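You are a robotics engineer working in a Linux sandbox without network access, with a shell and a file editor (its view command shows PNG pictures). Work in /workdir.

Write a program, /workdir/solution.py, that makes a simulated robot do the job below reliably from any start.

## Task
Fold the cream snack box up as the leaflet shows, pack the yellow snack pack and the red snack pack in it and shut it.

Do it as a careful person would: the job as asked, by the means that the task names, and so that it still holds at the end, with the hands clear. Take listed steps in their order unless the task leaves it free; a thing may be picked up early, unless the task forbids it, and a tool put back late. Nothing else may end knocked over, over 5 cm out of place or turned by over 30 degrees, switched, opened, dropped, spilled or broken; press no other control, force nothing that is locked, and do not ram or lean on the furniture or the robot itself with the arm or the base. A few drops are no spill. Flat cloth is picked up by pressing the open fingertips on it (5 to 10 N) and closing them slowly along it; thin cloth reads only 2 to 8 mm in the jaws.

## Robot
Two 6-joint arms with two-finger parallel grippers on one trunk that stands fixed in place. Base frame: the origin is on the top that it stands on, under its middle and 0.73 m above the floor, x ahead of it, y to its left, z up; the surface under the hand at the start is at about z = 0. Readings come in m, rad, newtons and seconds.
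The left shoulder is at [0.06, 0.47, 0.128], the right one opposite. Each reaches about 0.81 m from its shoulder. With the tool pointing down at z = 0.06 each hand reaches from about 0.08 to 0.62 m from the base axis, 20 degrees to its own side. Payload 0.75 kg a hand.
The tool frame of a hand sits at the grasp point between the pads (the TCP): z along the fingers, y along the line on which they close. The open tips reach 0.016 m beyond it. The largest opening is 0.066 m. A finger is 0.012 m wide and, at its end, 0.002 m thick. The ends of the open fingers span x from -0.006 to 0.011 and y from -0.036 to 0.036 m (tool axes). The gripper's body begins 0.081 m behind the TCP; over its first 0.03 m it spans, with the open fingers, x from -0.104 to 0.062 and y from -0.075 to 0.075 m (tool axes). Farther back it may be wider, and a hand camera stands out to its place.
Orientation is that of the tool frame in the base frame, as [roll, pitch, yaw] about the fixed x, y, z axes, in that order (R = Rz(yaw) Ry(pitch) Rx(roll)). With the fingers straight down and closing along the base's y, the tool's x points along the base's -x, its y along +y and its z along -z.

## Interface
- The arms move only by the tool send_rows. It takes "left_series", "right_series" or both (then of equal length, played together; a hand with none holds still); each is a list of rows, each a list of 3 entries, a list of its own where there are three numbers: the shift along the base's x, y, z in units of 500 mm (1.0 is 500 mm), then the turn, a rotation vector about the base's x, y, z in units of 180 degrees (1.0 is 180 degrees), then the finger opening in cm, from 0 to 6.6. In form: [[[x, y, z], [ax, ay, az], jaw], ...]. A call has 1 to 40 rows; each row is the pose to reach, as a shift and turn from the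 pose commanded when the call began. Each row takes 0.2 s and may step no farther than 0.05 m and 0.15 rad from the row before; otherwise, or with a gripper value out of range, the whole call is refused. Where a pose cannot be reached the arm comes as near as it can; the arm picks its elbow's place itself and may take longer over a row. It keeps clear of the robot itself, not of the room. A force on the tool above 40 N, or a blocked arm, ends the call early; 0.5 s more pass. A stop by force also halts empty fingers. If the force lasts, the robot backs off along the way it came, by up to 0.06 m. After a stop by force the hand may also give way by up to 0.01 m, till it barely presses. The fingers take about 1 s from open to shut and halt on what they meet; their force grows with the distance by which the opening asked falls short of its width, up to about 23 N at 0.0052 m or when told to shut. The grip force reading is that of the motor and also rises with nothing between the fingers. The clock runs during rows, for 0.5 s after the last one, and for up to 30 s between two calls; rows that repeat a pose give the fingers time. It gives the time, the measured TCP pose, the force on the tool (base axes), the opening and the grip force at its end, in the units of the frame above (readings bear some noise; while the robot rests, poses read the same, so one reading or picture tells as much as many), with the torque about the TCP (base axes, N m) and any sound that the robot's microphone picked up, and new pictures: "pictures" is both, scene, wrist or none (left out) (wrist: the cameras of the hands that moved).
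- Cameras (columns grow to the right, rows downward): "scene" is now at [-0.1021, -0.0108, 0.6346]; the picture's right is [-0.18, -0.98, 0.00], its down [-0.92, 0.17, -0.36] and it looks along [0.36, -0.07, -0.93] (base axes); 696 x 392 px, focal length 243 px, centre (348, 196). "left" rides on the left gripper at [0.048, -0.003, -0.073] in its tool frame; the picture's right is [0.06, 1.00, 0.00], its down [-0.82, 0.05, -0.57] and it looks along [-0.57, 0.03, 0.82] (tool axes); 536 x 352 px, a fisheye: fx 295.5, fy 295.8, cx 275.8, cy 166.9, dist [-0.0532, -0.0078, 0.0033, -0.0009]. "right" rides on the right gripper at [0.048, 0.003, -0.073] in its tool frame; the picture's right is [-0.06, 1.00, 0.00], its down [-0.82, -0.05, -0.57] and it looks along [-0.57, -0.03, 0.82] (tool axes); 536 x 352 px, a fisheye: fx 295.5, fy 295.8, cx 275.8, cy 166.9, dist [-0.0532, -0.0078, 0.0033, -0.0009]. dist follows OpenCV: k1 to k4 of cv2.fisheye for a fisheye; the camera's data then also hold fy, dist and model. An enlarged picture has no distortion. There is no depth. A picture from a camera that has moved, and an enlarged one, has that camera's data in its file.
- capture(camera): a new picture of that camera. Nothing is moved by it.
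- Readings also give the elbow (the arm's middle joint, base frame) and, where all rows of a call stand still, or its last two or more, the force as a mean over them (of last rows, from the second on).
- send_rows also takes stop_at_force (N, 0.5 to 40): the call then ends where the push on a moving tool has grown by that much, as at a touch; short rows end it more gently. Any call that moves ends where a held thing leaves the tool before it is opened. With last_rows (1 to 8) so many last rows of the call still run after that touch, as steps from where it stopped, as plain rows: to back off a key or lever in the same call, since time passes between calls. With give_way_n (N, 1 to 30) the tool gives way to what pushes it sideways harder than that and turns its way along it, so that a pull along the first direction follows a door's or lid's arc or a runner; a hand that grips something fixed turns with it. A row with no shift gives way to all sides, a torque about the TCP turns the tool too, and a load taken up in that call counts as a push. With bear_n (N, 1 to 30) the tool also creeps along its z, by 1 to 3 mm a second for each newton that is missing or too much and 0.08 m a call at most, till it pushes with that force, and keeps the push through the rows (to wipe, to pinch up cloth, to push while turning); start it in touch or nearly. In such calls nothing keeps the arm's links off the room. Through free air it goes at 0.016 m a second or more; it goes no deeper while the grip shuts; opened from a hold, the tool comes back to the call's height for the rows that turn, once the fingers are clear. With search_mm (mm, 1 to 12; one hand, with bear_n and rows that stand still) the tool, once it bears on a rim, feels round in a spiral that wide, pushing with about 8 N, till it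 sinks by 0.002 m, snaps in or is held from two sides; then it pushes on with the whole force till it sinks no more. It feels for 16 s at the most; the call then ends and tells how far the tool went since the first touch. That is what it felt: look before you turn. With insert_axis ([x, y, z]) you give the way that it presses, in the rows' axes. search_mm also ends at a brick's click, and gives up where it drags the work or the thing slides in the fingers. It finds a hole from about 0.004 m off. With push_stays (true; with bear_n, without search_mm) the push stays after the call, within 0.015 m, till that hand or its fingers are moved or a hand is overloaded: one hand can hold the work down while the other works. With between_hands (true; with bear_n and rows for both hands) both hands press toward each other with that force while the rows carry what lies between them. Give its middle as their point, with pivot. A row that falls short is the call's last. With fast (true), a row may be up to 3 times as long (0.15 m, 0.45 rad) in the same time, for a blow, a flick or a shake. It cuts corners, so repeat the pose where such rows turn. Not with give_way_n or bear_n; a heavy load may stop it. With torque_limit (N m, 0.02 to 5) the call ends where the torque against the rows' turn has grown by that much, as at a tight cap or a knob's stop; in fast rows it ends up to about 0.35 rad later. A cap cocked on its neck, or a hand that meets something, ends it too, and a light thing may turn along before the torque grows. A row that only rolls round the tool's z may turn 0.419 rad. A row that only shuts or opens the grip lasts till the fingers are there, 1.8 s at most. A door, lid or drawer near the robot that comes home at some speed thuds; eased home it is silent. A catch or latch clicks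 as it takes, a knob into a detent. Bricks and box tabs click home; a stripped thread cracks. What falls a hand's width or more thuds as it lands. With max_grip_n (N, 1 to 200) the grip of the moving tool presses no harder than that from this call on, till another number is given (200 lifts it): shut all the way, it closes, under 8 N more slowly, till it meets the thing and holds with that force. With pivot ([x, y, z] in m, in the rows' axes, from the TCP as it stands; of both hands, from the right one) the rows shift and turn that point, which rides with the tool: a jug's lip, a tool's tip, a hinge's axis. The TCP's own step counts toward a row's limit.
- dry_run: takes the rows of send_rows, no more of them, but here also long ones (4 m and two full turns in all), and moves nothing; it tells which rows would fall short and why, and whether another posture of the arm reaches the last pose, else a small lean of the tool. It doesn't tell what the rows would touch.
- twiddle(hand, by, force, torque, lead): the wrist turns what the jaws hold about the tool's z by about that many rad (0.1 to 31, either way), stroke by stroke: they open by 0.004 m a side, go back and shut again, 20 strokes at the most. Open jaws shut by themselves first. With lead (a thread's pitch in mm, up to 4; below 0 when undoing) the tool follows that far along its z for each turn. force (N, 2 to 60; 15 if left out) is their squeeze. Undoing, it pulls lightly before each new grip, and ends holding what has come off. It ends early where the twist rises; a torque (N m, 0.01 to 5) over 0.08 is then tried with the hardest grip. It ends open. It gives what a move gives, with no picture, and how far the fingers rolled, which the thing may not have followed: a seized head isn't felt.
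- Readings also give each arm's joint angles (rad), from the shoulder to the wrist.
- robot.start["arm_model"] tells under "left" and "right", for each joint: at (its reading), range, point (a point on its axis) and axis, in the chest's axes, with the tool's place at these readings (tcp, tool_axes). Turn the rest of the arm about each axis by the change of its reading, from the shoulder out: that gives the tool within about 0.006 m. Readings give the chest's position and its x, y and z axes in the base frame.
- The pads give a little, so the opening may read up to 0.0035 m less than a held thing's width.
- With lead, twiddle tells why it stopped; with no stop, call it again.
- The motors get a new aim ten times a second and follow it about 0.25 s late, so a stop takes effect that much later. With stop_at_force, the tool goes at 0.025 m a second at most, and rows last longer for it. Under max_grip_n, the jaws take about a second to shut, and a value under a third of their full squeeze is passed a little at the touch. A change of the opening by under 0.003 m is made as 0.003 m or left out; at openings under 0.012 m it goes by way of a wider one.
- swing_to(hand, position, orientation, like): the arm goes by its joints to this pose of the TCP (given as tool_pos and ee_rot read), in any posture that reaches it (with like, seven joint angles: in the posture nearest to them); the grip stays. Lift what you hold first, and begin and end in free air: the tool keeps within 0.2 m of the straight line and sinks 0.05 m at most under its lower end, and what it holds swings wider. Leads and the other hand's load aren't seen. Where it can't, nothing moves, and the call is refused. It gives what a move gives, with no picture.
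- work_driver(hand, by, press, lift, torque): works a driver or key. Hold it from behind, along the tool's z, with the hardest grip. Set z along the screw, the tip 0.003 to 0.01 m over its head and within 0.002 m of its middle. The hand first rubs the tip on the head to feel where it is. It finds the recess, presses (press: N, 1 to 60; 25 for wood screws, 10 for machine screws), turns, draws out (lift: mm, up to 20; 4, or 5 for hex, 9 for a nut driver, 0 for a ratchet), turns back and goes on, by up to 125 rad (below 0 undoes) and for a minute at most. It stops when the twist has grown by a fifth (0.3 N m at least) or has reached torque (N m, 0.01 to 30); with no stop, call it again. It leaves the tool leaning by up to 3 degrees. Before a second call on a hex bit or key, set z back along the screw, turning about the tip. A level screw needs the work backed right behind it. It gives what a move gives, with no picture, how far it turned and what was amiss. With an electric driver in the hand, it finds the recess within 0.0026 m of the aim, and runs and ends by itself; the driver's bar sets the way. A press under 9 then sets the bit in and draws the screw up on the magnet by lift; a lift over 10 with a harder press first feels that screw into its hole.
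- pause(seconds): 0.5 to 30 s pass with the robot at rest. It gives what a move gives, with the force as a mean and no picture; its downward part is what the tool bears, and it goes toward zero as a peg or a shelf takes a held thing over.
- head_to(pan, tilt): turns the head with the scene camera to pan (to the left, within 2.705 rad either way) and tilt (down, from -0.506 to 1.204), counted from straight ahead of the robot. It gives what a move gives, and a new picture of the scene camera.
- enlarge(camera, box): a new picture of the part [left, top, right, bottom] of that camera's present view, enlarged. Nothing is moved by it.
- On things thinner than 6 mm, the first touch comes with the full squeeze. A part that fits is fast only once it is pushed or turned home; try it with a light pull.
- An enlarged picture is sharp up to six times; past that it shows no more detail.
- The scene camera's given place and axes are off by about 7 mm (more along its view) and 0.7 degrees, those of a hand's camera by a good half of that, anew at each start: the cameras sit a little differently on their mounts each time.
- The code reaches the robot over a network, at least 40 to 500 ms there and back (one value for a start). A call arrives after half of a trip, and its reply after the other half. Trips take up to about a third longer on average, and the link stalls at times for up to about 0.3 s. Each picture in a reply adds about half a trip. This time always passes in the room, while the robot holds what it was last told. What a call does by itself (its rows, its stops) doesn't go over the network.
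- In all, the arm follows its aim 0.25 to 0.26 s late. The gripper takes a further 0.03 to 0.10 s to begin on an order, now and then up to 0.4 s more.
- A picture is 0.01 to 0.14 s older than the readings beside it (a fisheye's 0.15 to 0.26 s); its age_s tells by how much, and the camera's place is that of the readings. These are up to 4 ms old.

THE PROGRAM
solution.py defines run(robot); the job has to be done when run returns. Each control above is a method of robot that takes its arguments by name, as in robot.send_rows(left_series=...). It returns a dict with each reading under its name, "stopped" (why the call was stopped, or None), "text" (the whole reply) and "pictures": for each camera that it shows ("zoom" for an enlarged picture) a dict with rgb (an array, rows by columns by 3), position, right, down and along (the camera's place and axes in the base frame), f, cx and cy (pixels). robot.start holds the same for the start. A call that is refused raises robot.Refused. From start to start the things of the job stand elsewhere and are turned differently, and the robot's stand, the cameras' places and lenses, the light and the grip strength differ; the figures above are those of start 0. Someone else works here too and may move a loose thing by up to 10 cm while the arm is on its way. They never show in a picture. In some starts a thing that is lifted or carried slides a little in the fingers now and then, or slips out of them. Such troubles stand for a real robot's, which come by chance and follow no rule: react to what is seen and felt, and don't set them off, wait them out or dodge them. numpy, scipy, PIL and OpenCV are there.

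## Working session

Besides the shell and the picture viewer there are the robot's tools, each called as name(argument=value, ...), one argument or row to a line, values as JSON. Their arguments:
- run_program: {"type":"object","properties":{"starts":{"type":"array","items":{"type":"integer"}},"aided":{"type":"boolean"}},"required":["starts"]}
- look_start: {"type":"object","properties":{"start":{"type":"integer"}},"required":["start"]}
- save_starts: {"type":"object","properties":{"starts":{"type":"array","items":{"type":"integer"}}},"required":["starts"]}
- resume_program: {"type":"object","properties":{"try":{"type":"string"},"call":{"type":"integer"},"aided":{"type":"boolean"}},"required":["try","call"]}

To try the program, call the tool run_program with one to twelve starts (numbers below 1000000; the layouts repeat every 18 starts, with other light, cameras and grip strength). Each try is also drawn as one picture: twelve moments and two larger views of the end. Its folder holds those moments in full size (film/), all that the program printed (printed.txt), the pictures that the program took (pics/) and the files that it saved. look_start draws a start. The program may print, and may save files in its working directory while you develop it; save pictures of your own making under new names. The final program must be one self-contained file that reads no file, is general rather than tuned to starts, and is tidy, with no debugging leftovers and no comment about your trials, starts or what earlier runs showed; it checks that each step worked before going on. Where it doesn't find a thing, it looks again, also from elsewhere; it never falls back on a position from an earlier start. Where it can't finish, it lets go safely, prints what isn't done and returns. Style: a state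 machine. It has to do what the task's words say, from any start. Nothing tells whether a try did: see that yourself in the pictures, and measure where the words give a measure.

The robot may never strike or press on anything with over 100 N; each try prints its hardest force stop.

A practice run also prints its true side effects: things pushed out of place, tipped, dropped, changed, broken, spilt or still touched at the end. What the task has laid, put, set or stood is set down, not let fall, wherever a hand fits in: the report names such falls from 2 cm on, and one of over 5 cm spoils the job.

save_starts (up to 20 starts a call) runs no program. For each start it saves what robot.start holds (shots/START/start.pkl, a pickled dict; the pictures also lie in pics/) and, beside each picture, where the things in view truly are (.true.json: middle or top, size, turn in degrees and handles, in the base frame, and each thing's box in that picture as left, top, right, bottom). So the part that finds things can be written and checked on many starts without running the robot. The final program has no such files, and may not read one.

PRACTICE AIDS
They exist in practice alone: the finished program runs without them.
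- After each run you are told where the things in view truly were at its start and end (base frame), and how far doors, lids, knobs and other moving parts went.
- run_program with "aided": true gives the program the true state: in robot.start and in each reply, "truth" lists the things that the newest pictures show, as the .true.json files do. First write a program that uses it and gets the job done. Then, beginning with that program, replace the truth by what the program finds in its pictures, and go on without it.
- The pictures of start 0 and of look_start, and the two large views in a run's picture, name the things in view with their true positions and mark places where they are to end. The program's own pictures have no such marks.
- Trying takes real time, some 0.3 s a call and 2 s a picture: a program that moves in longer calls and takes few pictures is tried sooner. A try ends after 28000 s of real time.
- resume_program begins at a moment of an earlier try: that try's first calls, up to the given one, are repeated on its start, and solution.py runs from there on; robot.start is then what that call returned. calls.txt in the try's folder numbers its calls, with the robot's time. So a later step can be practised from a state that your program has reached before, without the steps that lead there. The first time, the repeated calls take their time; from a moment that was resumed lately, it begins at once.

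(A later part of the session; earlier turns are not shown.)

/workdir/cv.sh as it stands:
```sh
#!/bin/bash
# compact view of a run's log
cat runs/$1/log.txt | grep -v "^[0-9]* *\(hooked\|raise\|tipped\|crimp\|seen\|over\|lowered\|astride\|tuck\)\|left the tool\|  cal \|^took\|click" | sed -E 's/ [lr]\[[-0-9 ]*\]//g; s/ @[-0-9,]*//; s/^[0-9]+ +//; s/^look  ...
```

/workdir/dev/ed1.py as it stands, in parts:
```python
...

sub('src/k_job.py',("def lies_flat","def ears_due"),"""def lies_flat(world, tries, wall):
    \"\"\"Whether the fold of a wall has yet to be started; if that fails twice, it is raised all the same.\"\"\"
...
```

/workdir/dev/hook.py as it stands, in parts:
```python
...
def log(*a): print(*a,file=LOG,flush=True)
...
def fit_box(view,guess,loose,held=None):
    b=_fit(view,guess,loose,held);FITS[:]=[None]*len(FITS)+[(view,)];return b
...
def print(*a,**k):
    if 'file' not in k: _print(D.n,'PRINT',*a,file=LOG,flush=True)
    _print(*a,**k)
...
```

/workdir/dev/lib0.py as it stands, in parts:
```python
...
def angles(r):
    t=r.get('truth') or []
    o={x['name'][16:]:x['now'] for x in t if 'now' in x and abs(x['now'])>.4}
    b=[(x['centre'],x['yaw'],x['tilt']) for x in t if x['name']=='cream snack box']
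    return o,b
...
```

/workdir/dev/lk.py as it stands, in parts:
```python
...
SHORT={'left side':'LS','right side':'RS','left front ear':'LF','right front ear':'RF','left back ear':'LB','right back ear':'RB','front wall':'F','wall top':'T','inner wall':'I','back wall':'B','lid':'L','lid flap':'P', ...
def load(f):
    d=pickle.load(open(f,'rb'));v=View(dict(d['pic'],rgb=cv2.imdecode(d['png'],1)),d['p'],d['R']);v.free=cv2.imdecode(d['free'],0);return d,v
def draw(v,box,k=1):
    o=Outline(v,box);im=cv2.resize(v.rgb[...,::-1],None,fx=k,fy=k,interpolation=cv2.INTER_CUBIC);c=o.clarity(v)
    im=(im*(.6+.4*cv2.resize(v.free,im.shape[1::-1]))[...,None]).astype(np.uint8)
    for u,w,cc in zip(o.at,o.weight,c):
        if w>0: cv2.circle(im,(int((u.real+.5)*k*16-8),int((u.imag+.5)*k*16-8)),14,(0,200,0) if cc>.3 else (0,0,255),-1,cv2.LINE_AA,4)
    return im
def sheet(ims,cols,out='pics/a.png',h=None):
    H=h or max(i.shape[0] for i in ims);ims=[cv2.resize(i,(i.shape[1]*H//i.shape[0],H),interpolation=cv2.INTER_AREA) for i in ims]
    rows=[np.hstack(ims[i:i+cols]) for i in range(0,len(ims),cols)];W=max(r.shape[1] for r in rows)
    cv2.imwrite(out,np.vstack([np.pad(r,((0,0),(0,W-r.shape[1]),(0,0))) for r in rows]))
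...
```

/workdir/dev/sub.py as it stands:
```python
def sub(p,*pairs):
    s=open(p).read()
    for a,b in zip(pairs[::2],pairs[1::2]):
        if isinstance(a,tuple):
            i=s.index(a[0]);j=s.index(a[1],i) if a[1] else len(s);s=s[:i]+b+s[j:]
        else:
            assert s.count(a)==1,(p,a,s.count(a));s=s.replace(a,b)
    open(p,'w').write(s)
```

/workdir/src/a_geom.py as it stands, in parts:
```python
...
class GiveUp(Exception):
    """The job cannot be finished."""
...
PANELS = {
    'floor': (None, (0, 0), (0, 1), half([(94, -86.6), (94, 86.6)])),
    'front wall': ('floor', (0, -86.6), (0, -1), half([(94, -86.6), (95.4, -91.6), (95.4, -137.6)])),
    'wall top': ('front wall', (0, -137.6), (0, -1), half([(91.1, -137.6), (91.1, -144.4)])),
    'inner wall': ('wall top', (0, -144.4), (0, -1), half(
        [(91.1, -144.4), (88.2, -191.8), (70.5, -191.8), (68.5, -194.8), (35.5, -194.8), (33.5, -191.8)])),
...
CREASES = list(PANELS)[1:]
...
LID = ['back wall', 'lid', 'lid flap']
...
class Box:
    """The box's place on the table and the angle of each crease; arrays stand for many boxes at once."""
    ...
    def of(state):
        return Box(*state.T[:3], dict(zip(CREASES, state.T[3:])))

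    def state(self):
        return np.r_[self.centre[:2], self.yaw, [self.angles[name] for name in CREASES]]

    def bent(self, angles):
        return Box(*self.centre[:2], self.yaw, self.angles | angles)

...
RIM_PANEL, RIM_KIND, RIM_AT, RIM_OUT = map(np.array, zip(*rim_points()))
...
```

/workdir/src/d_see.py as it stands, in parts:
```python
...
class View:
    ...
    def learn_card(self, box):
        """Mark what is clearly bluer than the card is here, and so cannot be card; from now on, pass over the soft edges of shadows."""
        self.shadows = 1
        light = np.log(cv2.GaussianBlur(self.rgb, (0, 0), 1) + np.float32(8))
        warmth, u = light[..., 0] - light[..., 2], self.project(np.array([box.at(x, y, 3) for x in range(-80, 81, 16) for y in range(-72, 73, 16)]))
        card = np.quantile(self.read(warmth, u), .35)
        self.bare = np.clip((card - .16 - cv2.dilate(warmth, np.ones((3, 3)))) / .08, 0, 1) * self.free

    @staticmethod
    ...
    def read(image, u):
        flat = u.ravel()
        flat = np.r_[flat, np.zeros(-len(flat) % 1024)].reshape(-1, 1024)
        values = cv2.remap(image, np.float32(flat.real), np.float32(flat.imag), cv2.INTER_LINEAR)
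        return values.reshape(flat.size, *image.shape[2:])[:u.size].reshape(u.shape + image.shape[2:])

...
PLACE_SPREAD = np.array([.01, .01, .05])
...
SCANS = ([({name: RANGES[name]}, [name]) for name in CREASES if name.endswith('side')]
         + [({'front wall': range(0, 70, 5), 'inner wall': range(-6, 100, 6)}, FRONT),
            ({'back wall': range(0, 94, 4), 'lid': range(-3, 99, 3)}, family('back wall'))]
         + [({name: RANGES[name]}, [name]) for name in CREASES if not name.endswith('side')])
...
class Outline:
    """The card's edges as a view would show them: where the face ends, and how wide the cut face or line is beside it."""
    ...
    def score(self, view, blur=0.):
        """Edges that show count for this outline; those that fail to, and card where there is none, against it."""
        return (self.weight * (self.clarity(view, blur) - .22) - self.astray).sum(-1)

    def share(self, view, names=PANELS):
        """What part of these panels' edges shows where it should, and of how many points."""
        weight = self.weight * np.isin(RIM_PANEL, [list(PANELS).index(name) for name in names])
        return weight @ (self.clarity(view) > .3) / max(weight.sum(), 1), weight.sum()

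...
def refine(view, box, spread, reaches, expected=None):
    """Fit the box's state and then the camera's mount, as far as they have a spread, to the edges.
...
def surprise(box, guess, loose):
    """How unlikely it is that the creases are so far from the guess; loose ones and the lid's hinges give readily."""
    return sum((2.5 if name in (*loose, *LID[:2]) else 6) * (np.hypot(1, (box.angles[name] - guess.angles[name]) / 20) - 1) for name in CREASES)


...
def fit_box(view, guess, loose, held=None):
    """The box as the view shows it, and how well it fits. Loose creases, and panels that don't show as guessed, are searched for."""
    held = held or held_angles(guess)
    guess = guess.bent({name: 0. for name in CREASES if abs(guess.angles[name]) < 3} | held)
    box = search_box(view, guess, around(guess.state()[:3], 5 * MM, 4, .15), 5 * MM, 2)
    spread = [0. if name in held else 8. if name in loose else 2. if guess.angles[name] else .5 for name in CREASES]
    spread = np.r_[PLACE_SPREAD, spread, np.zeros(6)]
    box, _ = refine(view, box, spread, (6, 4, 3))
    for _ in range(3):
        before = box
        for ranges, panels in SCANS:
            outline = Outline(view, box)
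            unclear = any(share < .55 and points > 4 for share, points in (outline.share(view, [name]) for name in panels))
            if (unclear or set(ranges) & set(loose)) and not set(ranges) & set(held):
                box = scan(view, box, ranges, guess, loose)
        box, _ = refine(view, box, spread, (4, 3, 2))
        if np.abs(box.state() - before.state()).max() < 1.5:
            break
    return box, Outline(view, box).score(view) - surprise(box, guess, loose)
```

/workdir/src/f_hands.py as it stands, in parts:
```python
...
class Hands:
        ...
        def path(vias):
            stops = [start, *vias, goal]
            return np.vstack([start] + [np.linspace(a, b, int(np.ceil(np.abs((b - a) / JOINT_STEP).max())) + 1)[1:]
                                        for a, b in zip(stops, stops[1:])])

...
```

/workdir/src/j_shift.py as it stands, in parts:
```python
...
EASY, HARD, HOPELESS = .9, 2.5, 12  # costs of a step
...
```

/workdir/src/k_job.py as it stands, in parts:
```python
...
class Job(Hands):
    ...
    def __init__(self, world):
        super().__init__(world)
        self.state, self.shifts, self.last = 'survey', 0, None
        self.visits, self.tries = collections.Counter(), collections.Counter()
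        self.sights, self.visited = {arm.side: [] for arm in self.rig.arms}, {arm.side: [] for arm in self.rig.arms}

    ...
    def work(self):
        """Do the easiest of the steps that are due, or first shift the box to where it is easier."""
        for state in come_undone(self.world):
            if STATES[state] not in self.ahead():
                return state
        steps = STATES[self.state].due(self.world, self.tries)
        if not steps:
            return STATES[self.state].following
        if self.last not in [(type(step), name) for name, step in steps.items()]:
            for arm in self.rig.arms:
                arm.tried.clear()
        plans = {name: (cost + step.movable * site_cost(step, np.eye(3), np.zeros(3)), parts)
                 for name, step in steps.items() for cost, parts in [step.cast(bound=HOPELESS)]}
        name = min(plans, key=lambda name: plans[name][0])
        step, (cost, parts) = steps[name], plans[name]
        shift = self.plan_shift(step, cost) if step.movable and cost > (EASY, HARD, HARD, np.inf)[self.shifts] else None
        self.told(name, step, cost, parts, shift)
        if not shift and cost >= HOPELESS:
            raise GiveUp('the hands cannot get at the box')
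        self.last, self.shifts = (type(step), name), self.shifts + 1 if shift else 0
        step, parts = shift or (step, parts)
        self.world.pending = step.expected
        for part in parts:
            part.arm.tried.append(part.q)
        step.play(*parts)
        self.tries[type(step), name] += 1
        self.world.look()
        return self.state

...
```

```bash
cd /workdir; cat dev/lk.py | head -60; ls runs/087_start85 | grep look | tail -n 12; grep -n "Tip B" -A3 runs/087_start85/log.txt | head
```

```text
import pickle,glob,sys,time
exec(''.join(open(f).read() for f in sorted(glob.glob('src/[a-e]_*.py'))))
np.set_printoptions(precision=1,suppress=True,linewidth=200)
SHORT={'left side':'LS','right side':'RS','left front ear':'LF','right front ear':'RF','left back ear':'LB','right back ear':'RB','front wall':'F','wall top':'T','inner wall':'I','back wall':'B','lid':'L','lid flap':'P','left lid wing':'LW','right lid wing':'RW'}
def load(f):
    d=pickle.load(open(f,'rb'));v=View(dict(d['pic'],rgb=cv2.imdecode(d['png'],1)),d['p'],d['R']);v.free=cv2.imdecode(d['free'],0);return d,v
def draw(v,box,k=1):
    o=Outline(v,box);im=cv2.resize(v.rgb[...,::-1],None,fx=k,fy=k,interpolation=cv2.INTER_CUBIC);c=o.clarity(v)
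    im=(im*(.6+.4*cv2.resize(v.free,im.shape[1::-1]))[...,None]).astype(np.uint8)
    for u,w,cc in zip(o.at,o.weight,c):
        if w>0: cv2.circle(im,(int((u.real+.5)*k*16-8),int((u.imag+.5)*k*16-8)),14,(0,200,0) if cc>.3 else (0,0,255),-1,cv2.LINE_AA,4)
    return im
def sheet(ims,cols,out='pics/a.png',h=None):
    H=h or max(i.shape[0] for i in ims);ims=[cv2.resize(i,(i.shape[1]*H//i.shape[0],H),interpolation=cv2.INTER_AREA) for i in ims]
    rows=[np.hstack(ims[i:i+cols]) for i in range(0,len(ims),cols)];W=max(r.shape[1] for r in rows)
    cv2.imwrite(out,np.vstack([np.pad(r,((0,0),(0,W-r.shape[1]),(0,0))) for r in rows]))
if __name__=='__main__':
    ims=[]
    for f in sys.argv[2:]:
        d,v=load(f);ims.append(draw(v,Box.of(d['est'])));print(f[-8:-4],v.rgb.shape,'%.1fs'%d['t'],end=' ')
    sheet(ims,int(sys.argv[1]))
look0447.pkl
look0466.pkl
look0480.pkl
look0510.pkl
look0525.pkl
look0548.pkl
look0569.pkl
look0590.pkl
look0609.pkl
look0621.pkl
look0636.pkl
look0650.pkl
58:510 Carry for Tip B to 145,-139,115 21.1 r[0 0]
59-525   look @144,-139,115 e-4,6,0.2 0.86 
60:525 Tip B 0.2 l[-5  0] r[ 0 -3]
61-536     tipped l [ -0.5 -21.8 138.3] e [-0.5 -3.4 -0.8] F [-4.   2.5  1.8] w8 B37
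62-548   look B12(4) L-1(45) LW0(-24) RW0(-12) @143,-139,115 e-5,6,0.1 0.70 x4
63-548 Raise B 0.3 r[ 0 -4] l[-3  5]
--
75:650 Tip B 13.6
76-650 PRINT Stopped, as the hands cannot get at the box. Not done: raising the back wall; folding the wings in; folding the flap in; packing the snack packs; shutting the lid; seeing that the lid stays shut
77-END back LS90 RS89 LF90 RF90 LB86 RB89 F90 T80 I99 B9 L-2 P0 LW0 RW0
```

```bash
cd /workdir; export OMP_NUM_THREADS=1 OPENBLAS_NUM_THREADS=1; python dev/lk.py 2 runs/087_start85/look0525.pkl runs/087_start85/look0548.pkl runs/087_start85/look0569.pkl runs/087_start85/look0609.pkl; python -c "
import cv2;print(cv2.imread('pics/a.png').shape)"
```

```text
0525 (392, 696, 3) 1.9s 0548 (392, 696, 3) 44.1s 0569 (392, 696, 3) 39.1s 0609 (392, 696, 3) 48.9s (784, 1392, 3)
```

View /workdir/pics/a.png

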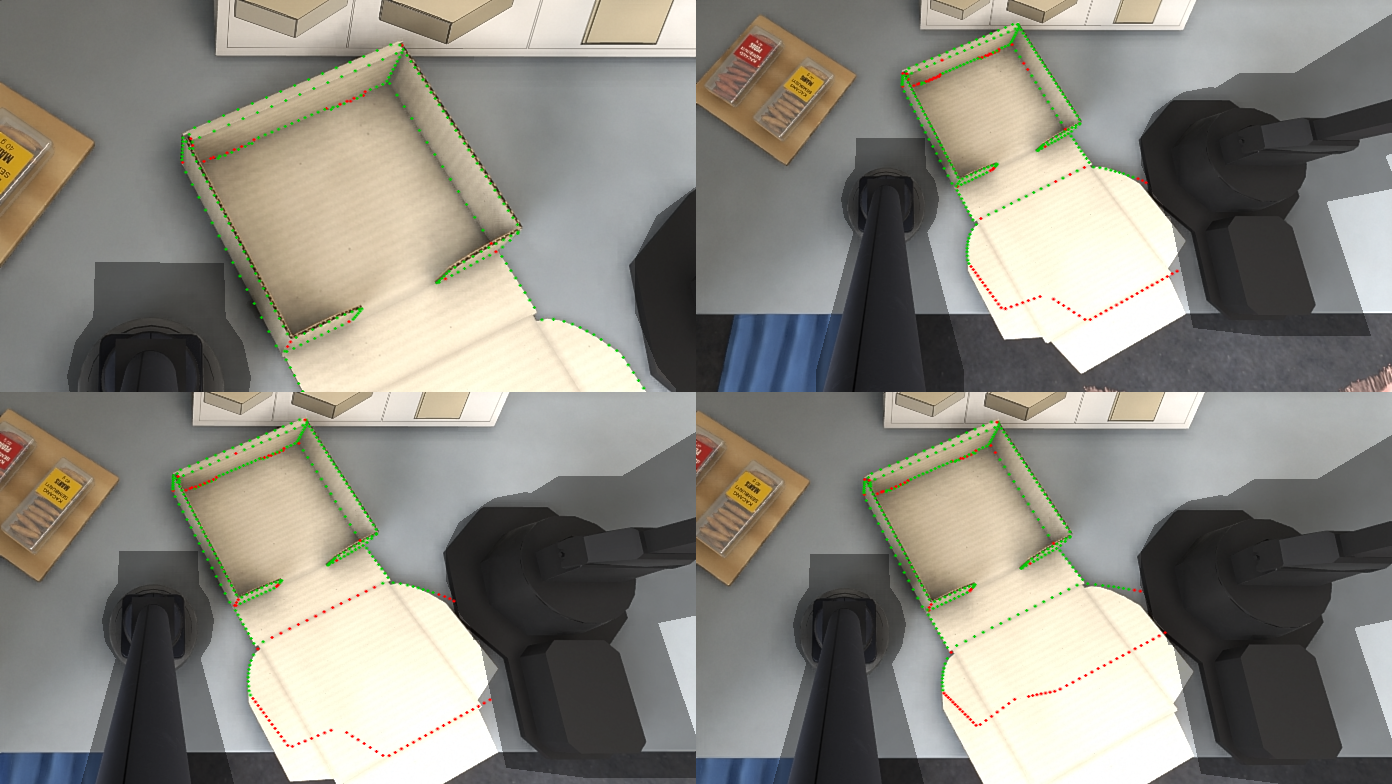

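```bash
cd /workdir; export OMP_NUM_THREADS=1 OPENBLAS_NUM_THREADS=1; cat > /tmp/d1.py <<'E'
import sys;sys.path.insert(0,'dev')
from lk import *
d,v=load('runs/087_start85/look0548.pkl')
before=Box.of(d['before']);print(d['expected'],d['fresh'])
g=before.bent(d['expected']);v.learn_card(before)
def show(b): return ' '.join('%s%.0f'%(SHORT[k],b.angles[k]) for k in LID+['left lid wing','right lid wing'])+' %s sc %.1f share %.2f'%(b.state()[:3]*[1e3,1e3,57.3],Outline(v,b).score(v),Outline(v,b).share(v)[0])
ims=[]
for gg in before,g:
    b,s=fit_box(v,gg,d['expected']);print(show(b),s);ims.append(draw(v,b))
T=d['T']['cream snack box'];print(T)
t=before.bent({'back wall':12,'lid':-1});print(show(t));ims.append(draw(v,t))
spread=np.r_[PLACE_SPREAD,[8. if k in LID else 0 for k in CREASES],np.zeros(6)]
b,_=refine(v,t,spread,(8,6,4,3,2));print(show(b));ims.append(draw(v,b))
print(show(Box.of(d['est'])))
sheet(ims,2)
s=pickle.load(open('runs/087_start85/snap0548.pkl','rb'));print(s['mount'][:3]*1e3,np.degrees(s['mount'][3:]))
E
python /tmp/d1.py; grep -n "cal\|survey" runs/087_start85/log.txt
```

```text
{'back wall': 15.120000000000001} {'wall top': 80.5, 'back wall': 11.9, 'inner wall': 98.6, 'front wall': 89.5, 'left back ear': 86.5, 'lid': -0.8, 'right front ear': 89.6, 'right back ear': 89.4, 'left front ear': 89.6, 'left lid wing': 0.3, 'right side': 89.4, 'right lid wing': 0.3, 'left side': 90.1}
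B4 L45 P0 LW-24 RW-12 [ 143.5 -139.3  115.2] sc 64.6 share 0.70 56.51822895350588
B4 L45 P-0 LW-24 RW-12 [ 143.5 -139.3  115.2] sc 64.6 share 0.70 56.20600773448323
{'name': 'cream snack box', 'centre': [0.148, -0.145, 0.002], 'size': [0.188, 0.173, 0.003], 'yaw': 115.0, 'tilt': 0, 'foot_top_z': [0.0, 0.003]}
B12 L-1 P0 LW0 RW0 [ 144.6 -139.8  115.2] sc 0.7 share 0.66
B12 L-1 P1 LW0 RW0 [ 143.2 -139.3  114.9] sc 80.0 share 0.90
B4 L45 P-0 LW-24 RW-12 [ 143.5 -139.3  115.2] sc 64.6 share 0.70
[ -0.   -1.1 -20.8] [ 0.2  0.5 -0.2]
1:11 survey @89,-245,-168 e-6,7,-0.2 l377,-255e6 b179,177e7 r207,216e6 y154,138e7 edges []
3:  cal l 10 off [-0.5 -0.2  0.   1.2 -0.1 -1.4] shift [-3.8  4.9 -2.5] cam [2.2 4.8 2.6] miss 0.6 1.0
4:  cal r 10 off [-0.4 -0.2  0.7  1.1 -0.5 -0.7] shift [-3.7  4.5  0.1] cam [-3.   1.2  3.3] miss 1.3 1.8
78:took 1514s, 650 calls, clock 1554 {'send_rows': 991, 'swing_to': 1, 'head_to': 3, 'enlarge': 54, 'capture': 87, 'pause': 108}
```

View /workdir/pics/a.png

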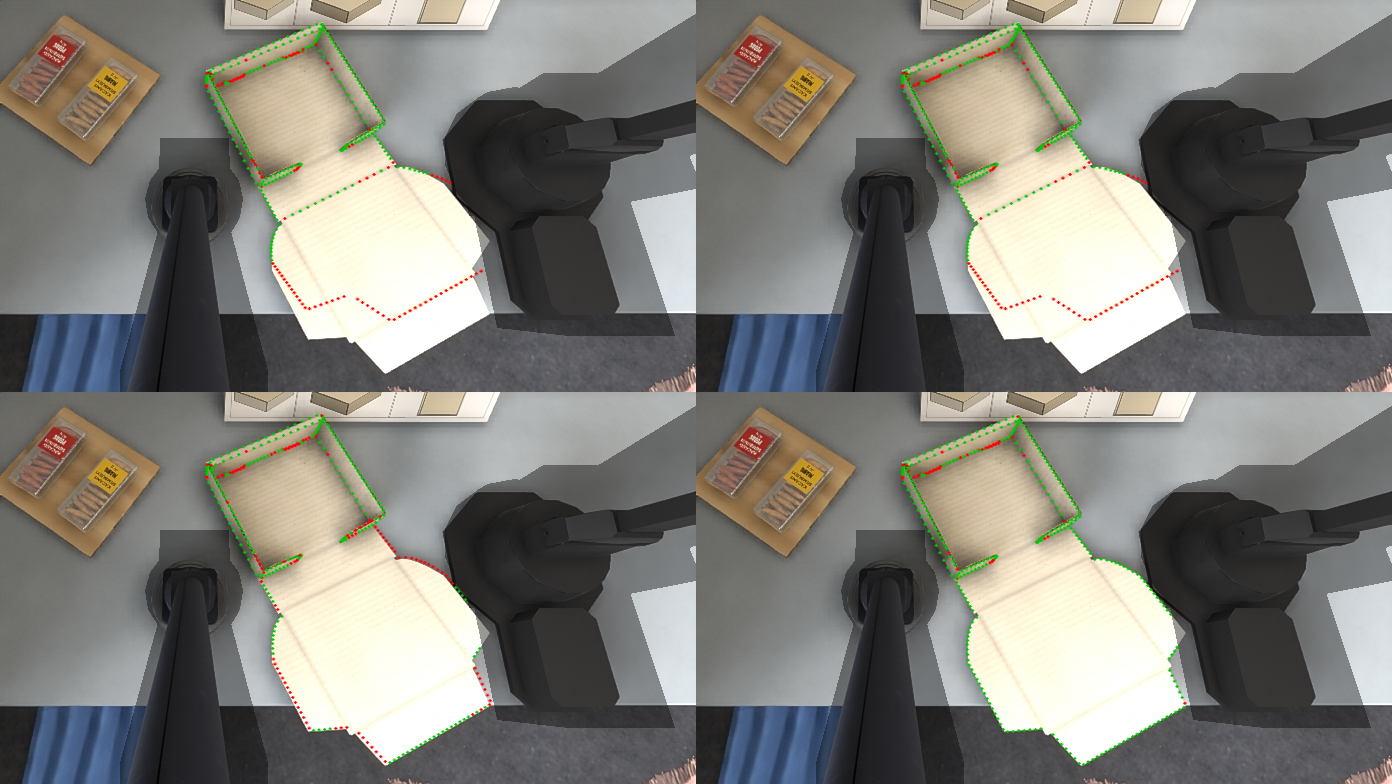

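```bash
cd /workdir; export OMP_NUM_THREADS=1 OPENBLAS_NUM_THREADS=1; cat dev/reg.py; cat >> /tmp/d1.py <<'E'
o=Outline(v,b);print('astray',o.astray.sum(),{n:round(float(o.astray[RIM_PANEL==i].sum()),1) for i,n in enumerate(PANELS)})
cv2.imwrite('pics/a.png',np.hstack([v.rgb[...,::-1],cv2.cvtColor(np.uint8(v.bare*255),cv2.COLOR_GRAY2BGR)]))
print(v.rgb[340,410],v.rgb[300,380],v.rgb[260,350],v.rgb[100,300])
E
python /tmp/d1.py | tail -n 2; ls runs/08[4-7]*/look*.pkl | wc -l
```

```text
# regression over saved looks: prints only errors
import sys;sys.path.insert(0,'dev')
from lk import *
for run in sys.argv[1:]:
    run,*rng=run.split(':');prev={};o=[];t0=time.time();n=0
    for f in sorted(glob.glob(run+'/look*.pkl')):
        d,v=load(f);k=int(f[-8:-4]);before=Box.of(d['before']).bent(prev);prev=dict(d['A']);e=d['expected'] or {}
        if rng and not int(rng[0])<=k<=int(rng[1]): continue
        v.learn_card(before);n+=1
        fits,sc=zip(*[fit_box(v,g,e) for g in [before]+[before.bent(e)]*bool(e)]);sc=[s-200*(closed(b) and not shows_print(v,b)) for b,s in zip(fits,sc)];b=fits[np.argmax(sc)];T=d['fresh']
        err=['%s%.0f(%.0f)'%(SHORT[c],T[c],b.angles[c]) for c in T if abs(T[c]-b.angles[c])>4.5 and c not in FRONT[1:]]
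        if all(c in T for c in FRONT[1:]) and abs(sum(T[c]-b.angles[c] for c in FRONT[1:]))>6: err.append('TI%.0f(%.0f)'%(sum(T[c] for c in FRONT[1:]),b.bend(FRONT[1:])))
        sh=Outline(v,b).share(v)[0];amb=len(fits)>1 and np.abs(fits[0].state()-fits[1].state()).max()>10
        if err or sh<.75 or amb and abs(sc[0]-sc[1])<8: o.append('%d: %s s%.2f%s'%(k,' '.join(err),sh,' d%.0f'%(sc[1]-sc[0]) if amb else ''))
    print(run[5:],'%.1fs'%((time.time()-t0)/max(n,1)),' | '.join(o),flush=True)
astray 55.536686 {'floor': 0.0, 'front wall': 0.0, 'wall top': 0.0, 'inner wall': 0.0, 'back wall': 0.0, 'lid': 14.8, 'lid flap': 31.4, 'left side': 0.0, 'left front ear': 0.0, 'left back ear': 0.0, 'left lid wing': 2.9, 'right side': 0.0, 'right front ear': 0.0, 'right back ear': 0.0, 'right lid wing': 6.4}
[255 255 255] [255 255 241] [255 253 226] [220 202 173]
744
```

View /workdir/pics/a.png

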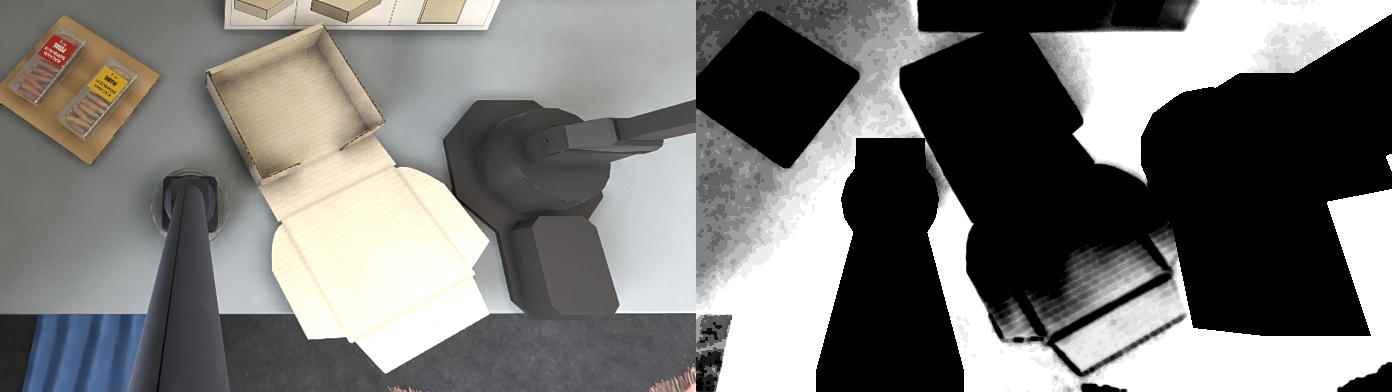

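```bash
cd /workdir; export OMP_NUM_THREADS=1 OPENBLAS_NUM_THREADS=1
PYTHONPATH=dev python - <<'E'
from sub import sub
sub('src/d_see.py',
'''        """Mark what is clearly bluer than the card is here, and so cannot be card; from now on, pass over the soft edges of shadows."""
''','''        """Mark what cannot be card, as it is clearly bluer and not just overexposed; from now on, pass over the soft edges of shadows."""
''',
"""        card = np.quantile(self.read(warmth, u), .35)
        self.bare = np.clip((card - .16 - cv2.dilate(warmth, np.ones((3, 3)))) / .08, 0, 1) * self.free
""","""        card, true_colour = np.quantile(self.read(warmth, u), .35), light[..., 0] < np.log(248)
        self.bare = np.clip((card - .16 - cv2.dilate(warmth, np.ones((3, 3)))) / .08, 0, 1) * self.free * true_colour
""",
"""    box, _ = refine(view, box, spread, (6, 4, 3))
    for _ in range(3):
        before = box
        for ranges, panels in SCANS:
""","""    fits = [refine(view, box, spread, (6, 4, 3))[0]]
    for _ in range(3):
        box = fits[-1]
        for ranges, panels in SCANS:
""",
"""        box, _ = refine(view, box, spread, (4, 3, 2))
        if np.abs(box.state() - before.state()).max() < 1.5:
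            break
    return box, Outline(view, box).score(view) - surprise(box, guess, loose)
""","""        fits.append(refine(view, box, spread, (4, 3, 2))[0])
        if np.abs(fits[-1].state() - fits[-2].state()).max() < 1.5:
            break
    return max(((box, Outline(view, box).score(view) - surprise(box, guess, loose)) for box in fits), key=lambda fit: fit[1])
""")
sub('src/k_job.py',
"self.state, self.shifts, self.last = 'survey', 0, None","self.state, self.shifts, self.dead_ends, self.last = 'survey', 0, 0, None",
"cost > (EASY, HARD, HARD, np.inf)[self.shifts] else None","cost >= (EASY, HARD, HARD, HOPELESS)[min(self.shifts, 3)] else None",
"""            raise GiveUp('the hands cannot get at the box')
""","""            self.dead_ends += 1
            raise (Retry if self.dead_ends < 3 else GiveUp)('the hands cannot get at the box')
""")
E
for s in 40 36 38 43 29; do echo "== $s"; ./cv.sh 087_start$s | sed -E 's/;(roll|eased|pinch|rocked) [^;]*//g'; done
```

```text
== 40
survey l410,-84e4 b35,235 r57,196e5 y12,277e6 edges []; 1.00 ;Drag for Raise leftSl to 110,-199,-175 27.7;;Raise leftSl 0.2;L0(9) LW0(-10);Drag for Raise leftSl to 85,-149,110 104.3;LW0(-10);Drag for Raise leftSl to 120,-199,-173 3.4;LW0(-10);Raise leftSl 0.4;L-0(9) LW0(-12);Drag for Raise LS to 80,-164,101b70 84.3;LW0(-12);Raise LS 2.0;LW0(-12) 1.00 ;Drag for Raise leftSl to 110,-214,177 2.7;LW0(-12);Raise leftSl 0.9;LS3 LW0(-12);Drag for Raise leftSl to 120,-184,-163 3.3;;Raise leftSl 0.3;LS13;Raise LS 0.1;LS88 LF-15 LB-15;C>Raise rightSl to 155,-199,-176 5.9;;Raise rightSl 0.3;RS9;Raise RS 0.4;RS91 RF-26 RB-26;Ear LB 0.1;LS74 LB85;C>Ear RB to 80,-174,-174 3.2;;Ear RB 0.1;RS81(87) RB87(83);Ear LF 0.1;LS72 RS81(87) LF94;C>Ear RF to 95,-174,111b70 15.1;RS81(86);Ear RF 0.1;RS77 RF86(90);Raise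 rightSa 0.1;RS91 RF86(90);Raise leftSa 0.3;LS88;Tip F 0.1;RS90 F13;Raise F 0.2;F49;Roll F 0.2;LF90 RF90 F90 T79 I100;C>Tip B to 159,-149,111 9.3;;Tip B 0.1;B12;C>Raise B to 180,-164,103 2.7;;Raise B 1.3;B43 L22;C>Twist LW to 169,-59,158 12.0; 0.79 ;Twist LW 0.1;B41(39) LW65;Twist RW 0.3;RW64?;C>Crimp RW to 134,-99,-119b20 1.9;L21(25);Crimp RW 0.2;B44(39) L22(27) RW92;C>Crimp LW to 159,35,-77 12.0;B44(39) L22(27);Crimp LW 0.1;L22(27) LW92;C>Twist P to 145,-89,-139 14.8;B44(40) L22(27);Twist P 0.1;B29(24) L21(28) P69(66);Pack yellow 0.3;LS90? B24? L21(28);C>Pack red to 145,-99,136b20 7.6;B29(24) L21(27);Pack red 0.2;B25? L26? P66? RW90?;Shut L 1.0;RS91 LB90(85) RB90(87)  B88 L39 P68(72) RW92 0.78 x3;LB90(85)  B90 L61(63) P81 0.86 x3; B87 L86 P91(75) RW91(100);PressShut L 0.0; L94 P86;T80? I99? P88? LW89? RW89?;PRINT The box is folded, packed and shut.;END done LS89 RS91 LF90 RF90 LB89 RB90 F89 T86 I93 B88 L94 P86 LW92 RW91;
== 36
survey l469,-194e14 b247,184e10 r279,148e9 y215,217e8 edges [];;Raise leftSl 0.2;LS6;Raise LS 0.2;LS89 LF-21 LB-21;C>Raise rightSl to 205,-159,179 5.2;;Raise rightSl 0.1;RS6;Raise RS 0.3;RS91 RF-28 RB-28;Ear RB 0.4;RS81 RB86;Ear LB 0.5;LS79 LB88;Ear LF 0.5;LF96;C>Ear RF to 145,-139,113 5.8;;Ear RF 0.1;RS75(81) RF89 0.78 ;Raise rightSa 0.1;RS91;Raise leftSa 0.1;LS90;Tip F 0.0;F13(15);Raise F 0.2;F50;Roll F 0.2;LF90 F90 T80 I99;Tip B 0.2;B13;C>Raise B to 184,-64,143 2.8;;Raise B 1.1;B43 L22;Twist LW 0.0;L21 LW64;C>Crimp LW to 244,-114,78b40 12.0;;Crimp LW 0.1;B44(33) L22(36) P-2? LW94;C>Twist RW to 229,-109,-172 1.7;B44(39) L22(27) P1;Twist RW 0.6;B42(37) L22(26) RW66;C>Crimp RW to 159,-74,-121 12.0;B42(38) L22(25);Crimp RW 0.1;B44(40) L21(26) RW94;Twist P 0.3;B28(26) L21(25) P68(65);Pack yellow 0.1;B26? L21(25) P68(65);Pack red 0.8;L21(25) P68(65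);C>Shut L to 169,-139,-36 15.3;RS89 B28(26);Shut L 0.1;LB90(86) RB90(85)  B90 L40 0.81 x3;LB90(86) RB90(85)  L61 P82(72) 0.90 x3; B87 L85 P92(88) LW93(89) RW89?;PressShut L 0.0; L93 P87 LW93(89) RW94(89);T80? I99? B88? LW89? RW94(89);PRINT The box is folded, packed and shut.;END done LS91 RS90 LF90 RF90 LB90 RB89 F90 T93 I86 B88 L93 P87 LW93 RW94;
== 38
survey l454,-224e15 b250,135e10 r259,181e12 y244,89e12 edges [];;Raise leftSl 0.1;;Raise leftSl 0.6; 1.00 ;Raise LS 0.4; 1.00 ;Raise leftSl 0.2;LS11;Raise LS 0.6;LS89 LF-22 LB-22;C>Raise rightSl to 159,-189,162 54.8;;Raise rightSl 0.3;;Raise rightSl 0.8;;Raise RS 0.2;;Raise rightSl 0.4;;Raise rightSl 0.8;RS8;Raise RS 0.2;RS89 RF-22 RB-22;Ear LB 0.2;LS79 LB87;Ear RB 0.6;RS83 RB86;Ear LF 0.3;LF95;C>Ear RF to 130,-159,113 8.2;;Ear RF 0.1;RS77 RF87(89);Raise rightSa 0.1;RS90;Raise leftSa 0.1;LS90;Tip F 0.0;F13;Raise F 0.2;RS88 F49 I1(5);Roll F 0.2;RS90 LF90 RF90 F90 T80 I100 0.74 ;C>Tip B to 180,-139,113 1.2;;Tip B 0.1;B11;Raise B 0.6;B43 L22;C>Twist LW to 159,-64,158 12.0; 0.79 ;Twist LW 0.1;B41 LW65(67);Twist RW 0.3;RW68?;C>Crimp RW to 155,-89,-125b20 2.0;RW64;Crimp RW 0.2;B44(42) L22(26) RW93;C>Crimp LW to 184,-89,-84 12.0;L22(25);Crimp LW 0.1;LW91;C>Twist P to 169,-89,-125 12.3;;Twist P 0.3;B30(28) L21(25) P67(64);Pack yellow 0.0;B28? L21(25);Pack red 0.3;LB85? L21(25);C>Shut L to 169,-114,-41 12.1;LB87 B30(28);Shut L 0.7;LB90(86) RB90(86)  B90 L42 0.77 x3;LB90(86) RB90(86)  L60(62) P76 0.85 x3; B87 L85 P92 LW91(103);PressShut L 0.0; L93 P87 RW93(89);T80? I99? B88? LW89? RW93(89);PRINT The box is folded, packed and shut.;END done LS91 RS90 LF90 RF90 LB90 RB89 F90 T93 I86 B88 L93 P87 LW91 RW93;
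== 43
survey l463,-150e9 b173,218e9 r126,222e8 y220,217e9 edges [];;Raise leftSl 0.1;LS5;Raise LS 0.1;LS89 LF-20 LB-20;C>Raise rightSl to 194,-174,-179 1.5;;Raise rightSl 0.2;;Raise rightSl 0.6;RS12;Raise RS 0.6;RS90 RF-24 RB-24;Ear RB 0.7;RS81 RB86;C>Ear LB to 120,-139,118 1.0;;Ear LB 0.1;LS80(83) LB85;Ear LB 0.1;LS78(81) LB90;Ear RF 0.2;RS74(78) RF90;C>Ear LF to 134,-134,117 1.0;RB86(92);Ear LF 0.4;LS73 LF89 RB86(92);Raise leftSa 0.1;LS89;Raise rightSa 0.1;RS91;Tip F 0.0;F13(15);Raise F 0.2;F50;Roll F 0.2;F90 T80 I99;Tip B 0.3;TEXT 428 left hand out of reach, approached as far as the arm can: row 15 (row 15: the arm would meet the robo;PRINT While raising the back wall: a pose was out of reach;B0(4);C>Tip B to 209,-64,131 0.9;B6;Tip B 0.1;B14;Raise B 0.1;B43 L22;Twist LW 0.1;LW65;C>Twist RW to 159,-74,-118 9.8;;Twist RW 0.1;RW68;Crimp RW 0.1;L22(26) RW94(98);C>Crimp LW to 194,0,-86 12.0;RW94(98);Crimp LW 0.1;LW93;C>Twist P to 180,-64,-140 14.4;;Twist P 0.1;B29(31) P66;Pack yellow 0.0;B32?;Pack red 0.4;PRINT While packing the snack packs: the red snack pack is not where it was;;Pack red 0.2;;C>Shut L to 184,-109,-36 15.0;B29(31);Shut L 0.8;LS91 RB90(85)  B90 L41 0.83 x3;RB90(85)  L61 P79(70) 0.87 x3; B87 L85 P92(87) LW93(103);PressShut L 0.0; L94 P86 RW93(89);T80? I99? B88? P88? LW89? RW93(89);PRINT The box is folded, packed and shut.;END done LS91 RS90 LF90 RF90 LB90 RB89 F90 T95 I84 B88 L94 P86 LW92 RW93;
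== 29
survey l479,-173e6 b197,164e5 r195,117e4 y197,211e4 edges [];;Raise leftSl 0.1;LS9 1.00 ;Raise LS 0.2;LS88 LF-17 LB-17;C>Raise rightSl to 194,-164,152 87.8;;Raise rightSl 0.2;RS3(0);Raise rightSl 0.5;RS14;Raise RS 0.1;RS89 RF-23 RB-23;Ear LB 0.1;LS75 LB87;Ear RB 0.1;RS80 RB85;Ear RF 0.2;RS78 RF99;Ear LF 0.9;LS71 LF90;Ear RB 0.2;RS76 RB93;Raise rightSa 0.1;RS90;Raise leftSa 0.1;LS89;C>Tip F to 159,-134,116 128.9;;Tip F 0.0;RF98(102) F13(15);Raise F 0.2;RF98(102) F49;Roll F 0.2;RF90 F90 T80 I99;Tip B 0.2;B13;Raise B 0.2;B43(41) L22(24) LW0(4);C>Twist LW to 234,-149,61b40 12.0;P2? RW2?;Twist LW 0.1;LW64? RW0?;Crimp LW 0.1;B44(29) L22(40) P-0? LW94(91);C>Twist RW to 219,-99,8 1.6;B44(40) L22(27) RW2?;Twist RW 0.3;TEXT 548 left hand out of reach, approached as far as the arm can: row 19 (row 19: joint 5 at its end (1 is at;PRINT While folding the wings in: a pose was out of reach;RW0(63);Crimp RW 0.7;RW92;C>Twist P to 219,-99,-37 12.0;;Twist P 0.2;B30 P67 LW92?;Pack yellow 0.4;;C>Pack red to 194,-49,-97 8.7;;Pack red 0.1;LB85? RB91? B32? LW94?;C>Shut L to 180,-109,-42 12.0;LB87 B30 LW92?;Shut L 0.1;LS91 LB90(86)  B90 L40 0.88 x3; L62 P74 0.84 x3;RB89  B87 L85 P92(88) LW93(89);PressShut L 0.0; L93 P87 LW93(89) 0.79 ;T80? I99? B88? LW89?;PRINT The box is folded, packed and shut.;END done LS91 RS90 LF90 RF90 LB90 RB89 F90 T95 I84 B88 L93 P87 LW93 RW91;
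```

```bash
cd /workdir; export OMP_NUM_THREADS=1 OPENBLAS_NUM_THREADS=1
(timeout 570 python dev/reg.py runs/087_start85 runs/087_start36 > /tmp/r1.txt 2>&1 & timeout 570 python dev/reg.py runs/087_start40 runs/087_start43 > /tmp/r2.txt 2>&1; wait); cat /tmp/r1.txt /tmp/r2.txt
```

```text
087_start85 1.8s 312: RS81(88) s0.82 d5
087_start36 3.5s 211:  s0.90 d7 | 267: RS75(81) s0.82 d0 | 484: B44(33) L22(36) s0.84 | 672: P82(72) s0.92 | 690: P92(86) s0.93 | 698: RW94(89) s0.86 | 701: RW94(89) s0.85
087_start40 4.1s 125: F-0(15) RS0(14) RB0(6) TI0(10) s0.18 | 142: LW0(-10) L0(9) s0.94 | 154: F0(64) B-0(88) RF0(-6) RB0(-6) L0(96) TI0(30) s0.07 | 167: RS0(6) LF0(6) RB0(6) s0.17 | 183: LW0(-6) s0.95 | 196: B0(88) LF0(-6) s0.05 | 226: F0(5) RS0(8) LF0(8) RB0(10) s0.19 | 255: F0(40) RS0(78) B0(92) RB0(-16) L-0(72) LW0(8) TI0(14) s0.19 | 397: RS81(87) s0.87 d7 | 445:  s0.81 d6 | 790: B29(24) L21(27) s0.86 d46 | 881: L39(58) RW92(84) P68(100) s0.37 d203 | 913: P91(68) s0.82 d-2
087_start43 2.9s 295: RS74(81) s0.90 d9 | 569: RW94(98) s0.87 | 760: P79(70) s0.85
```

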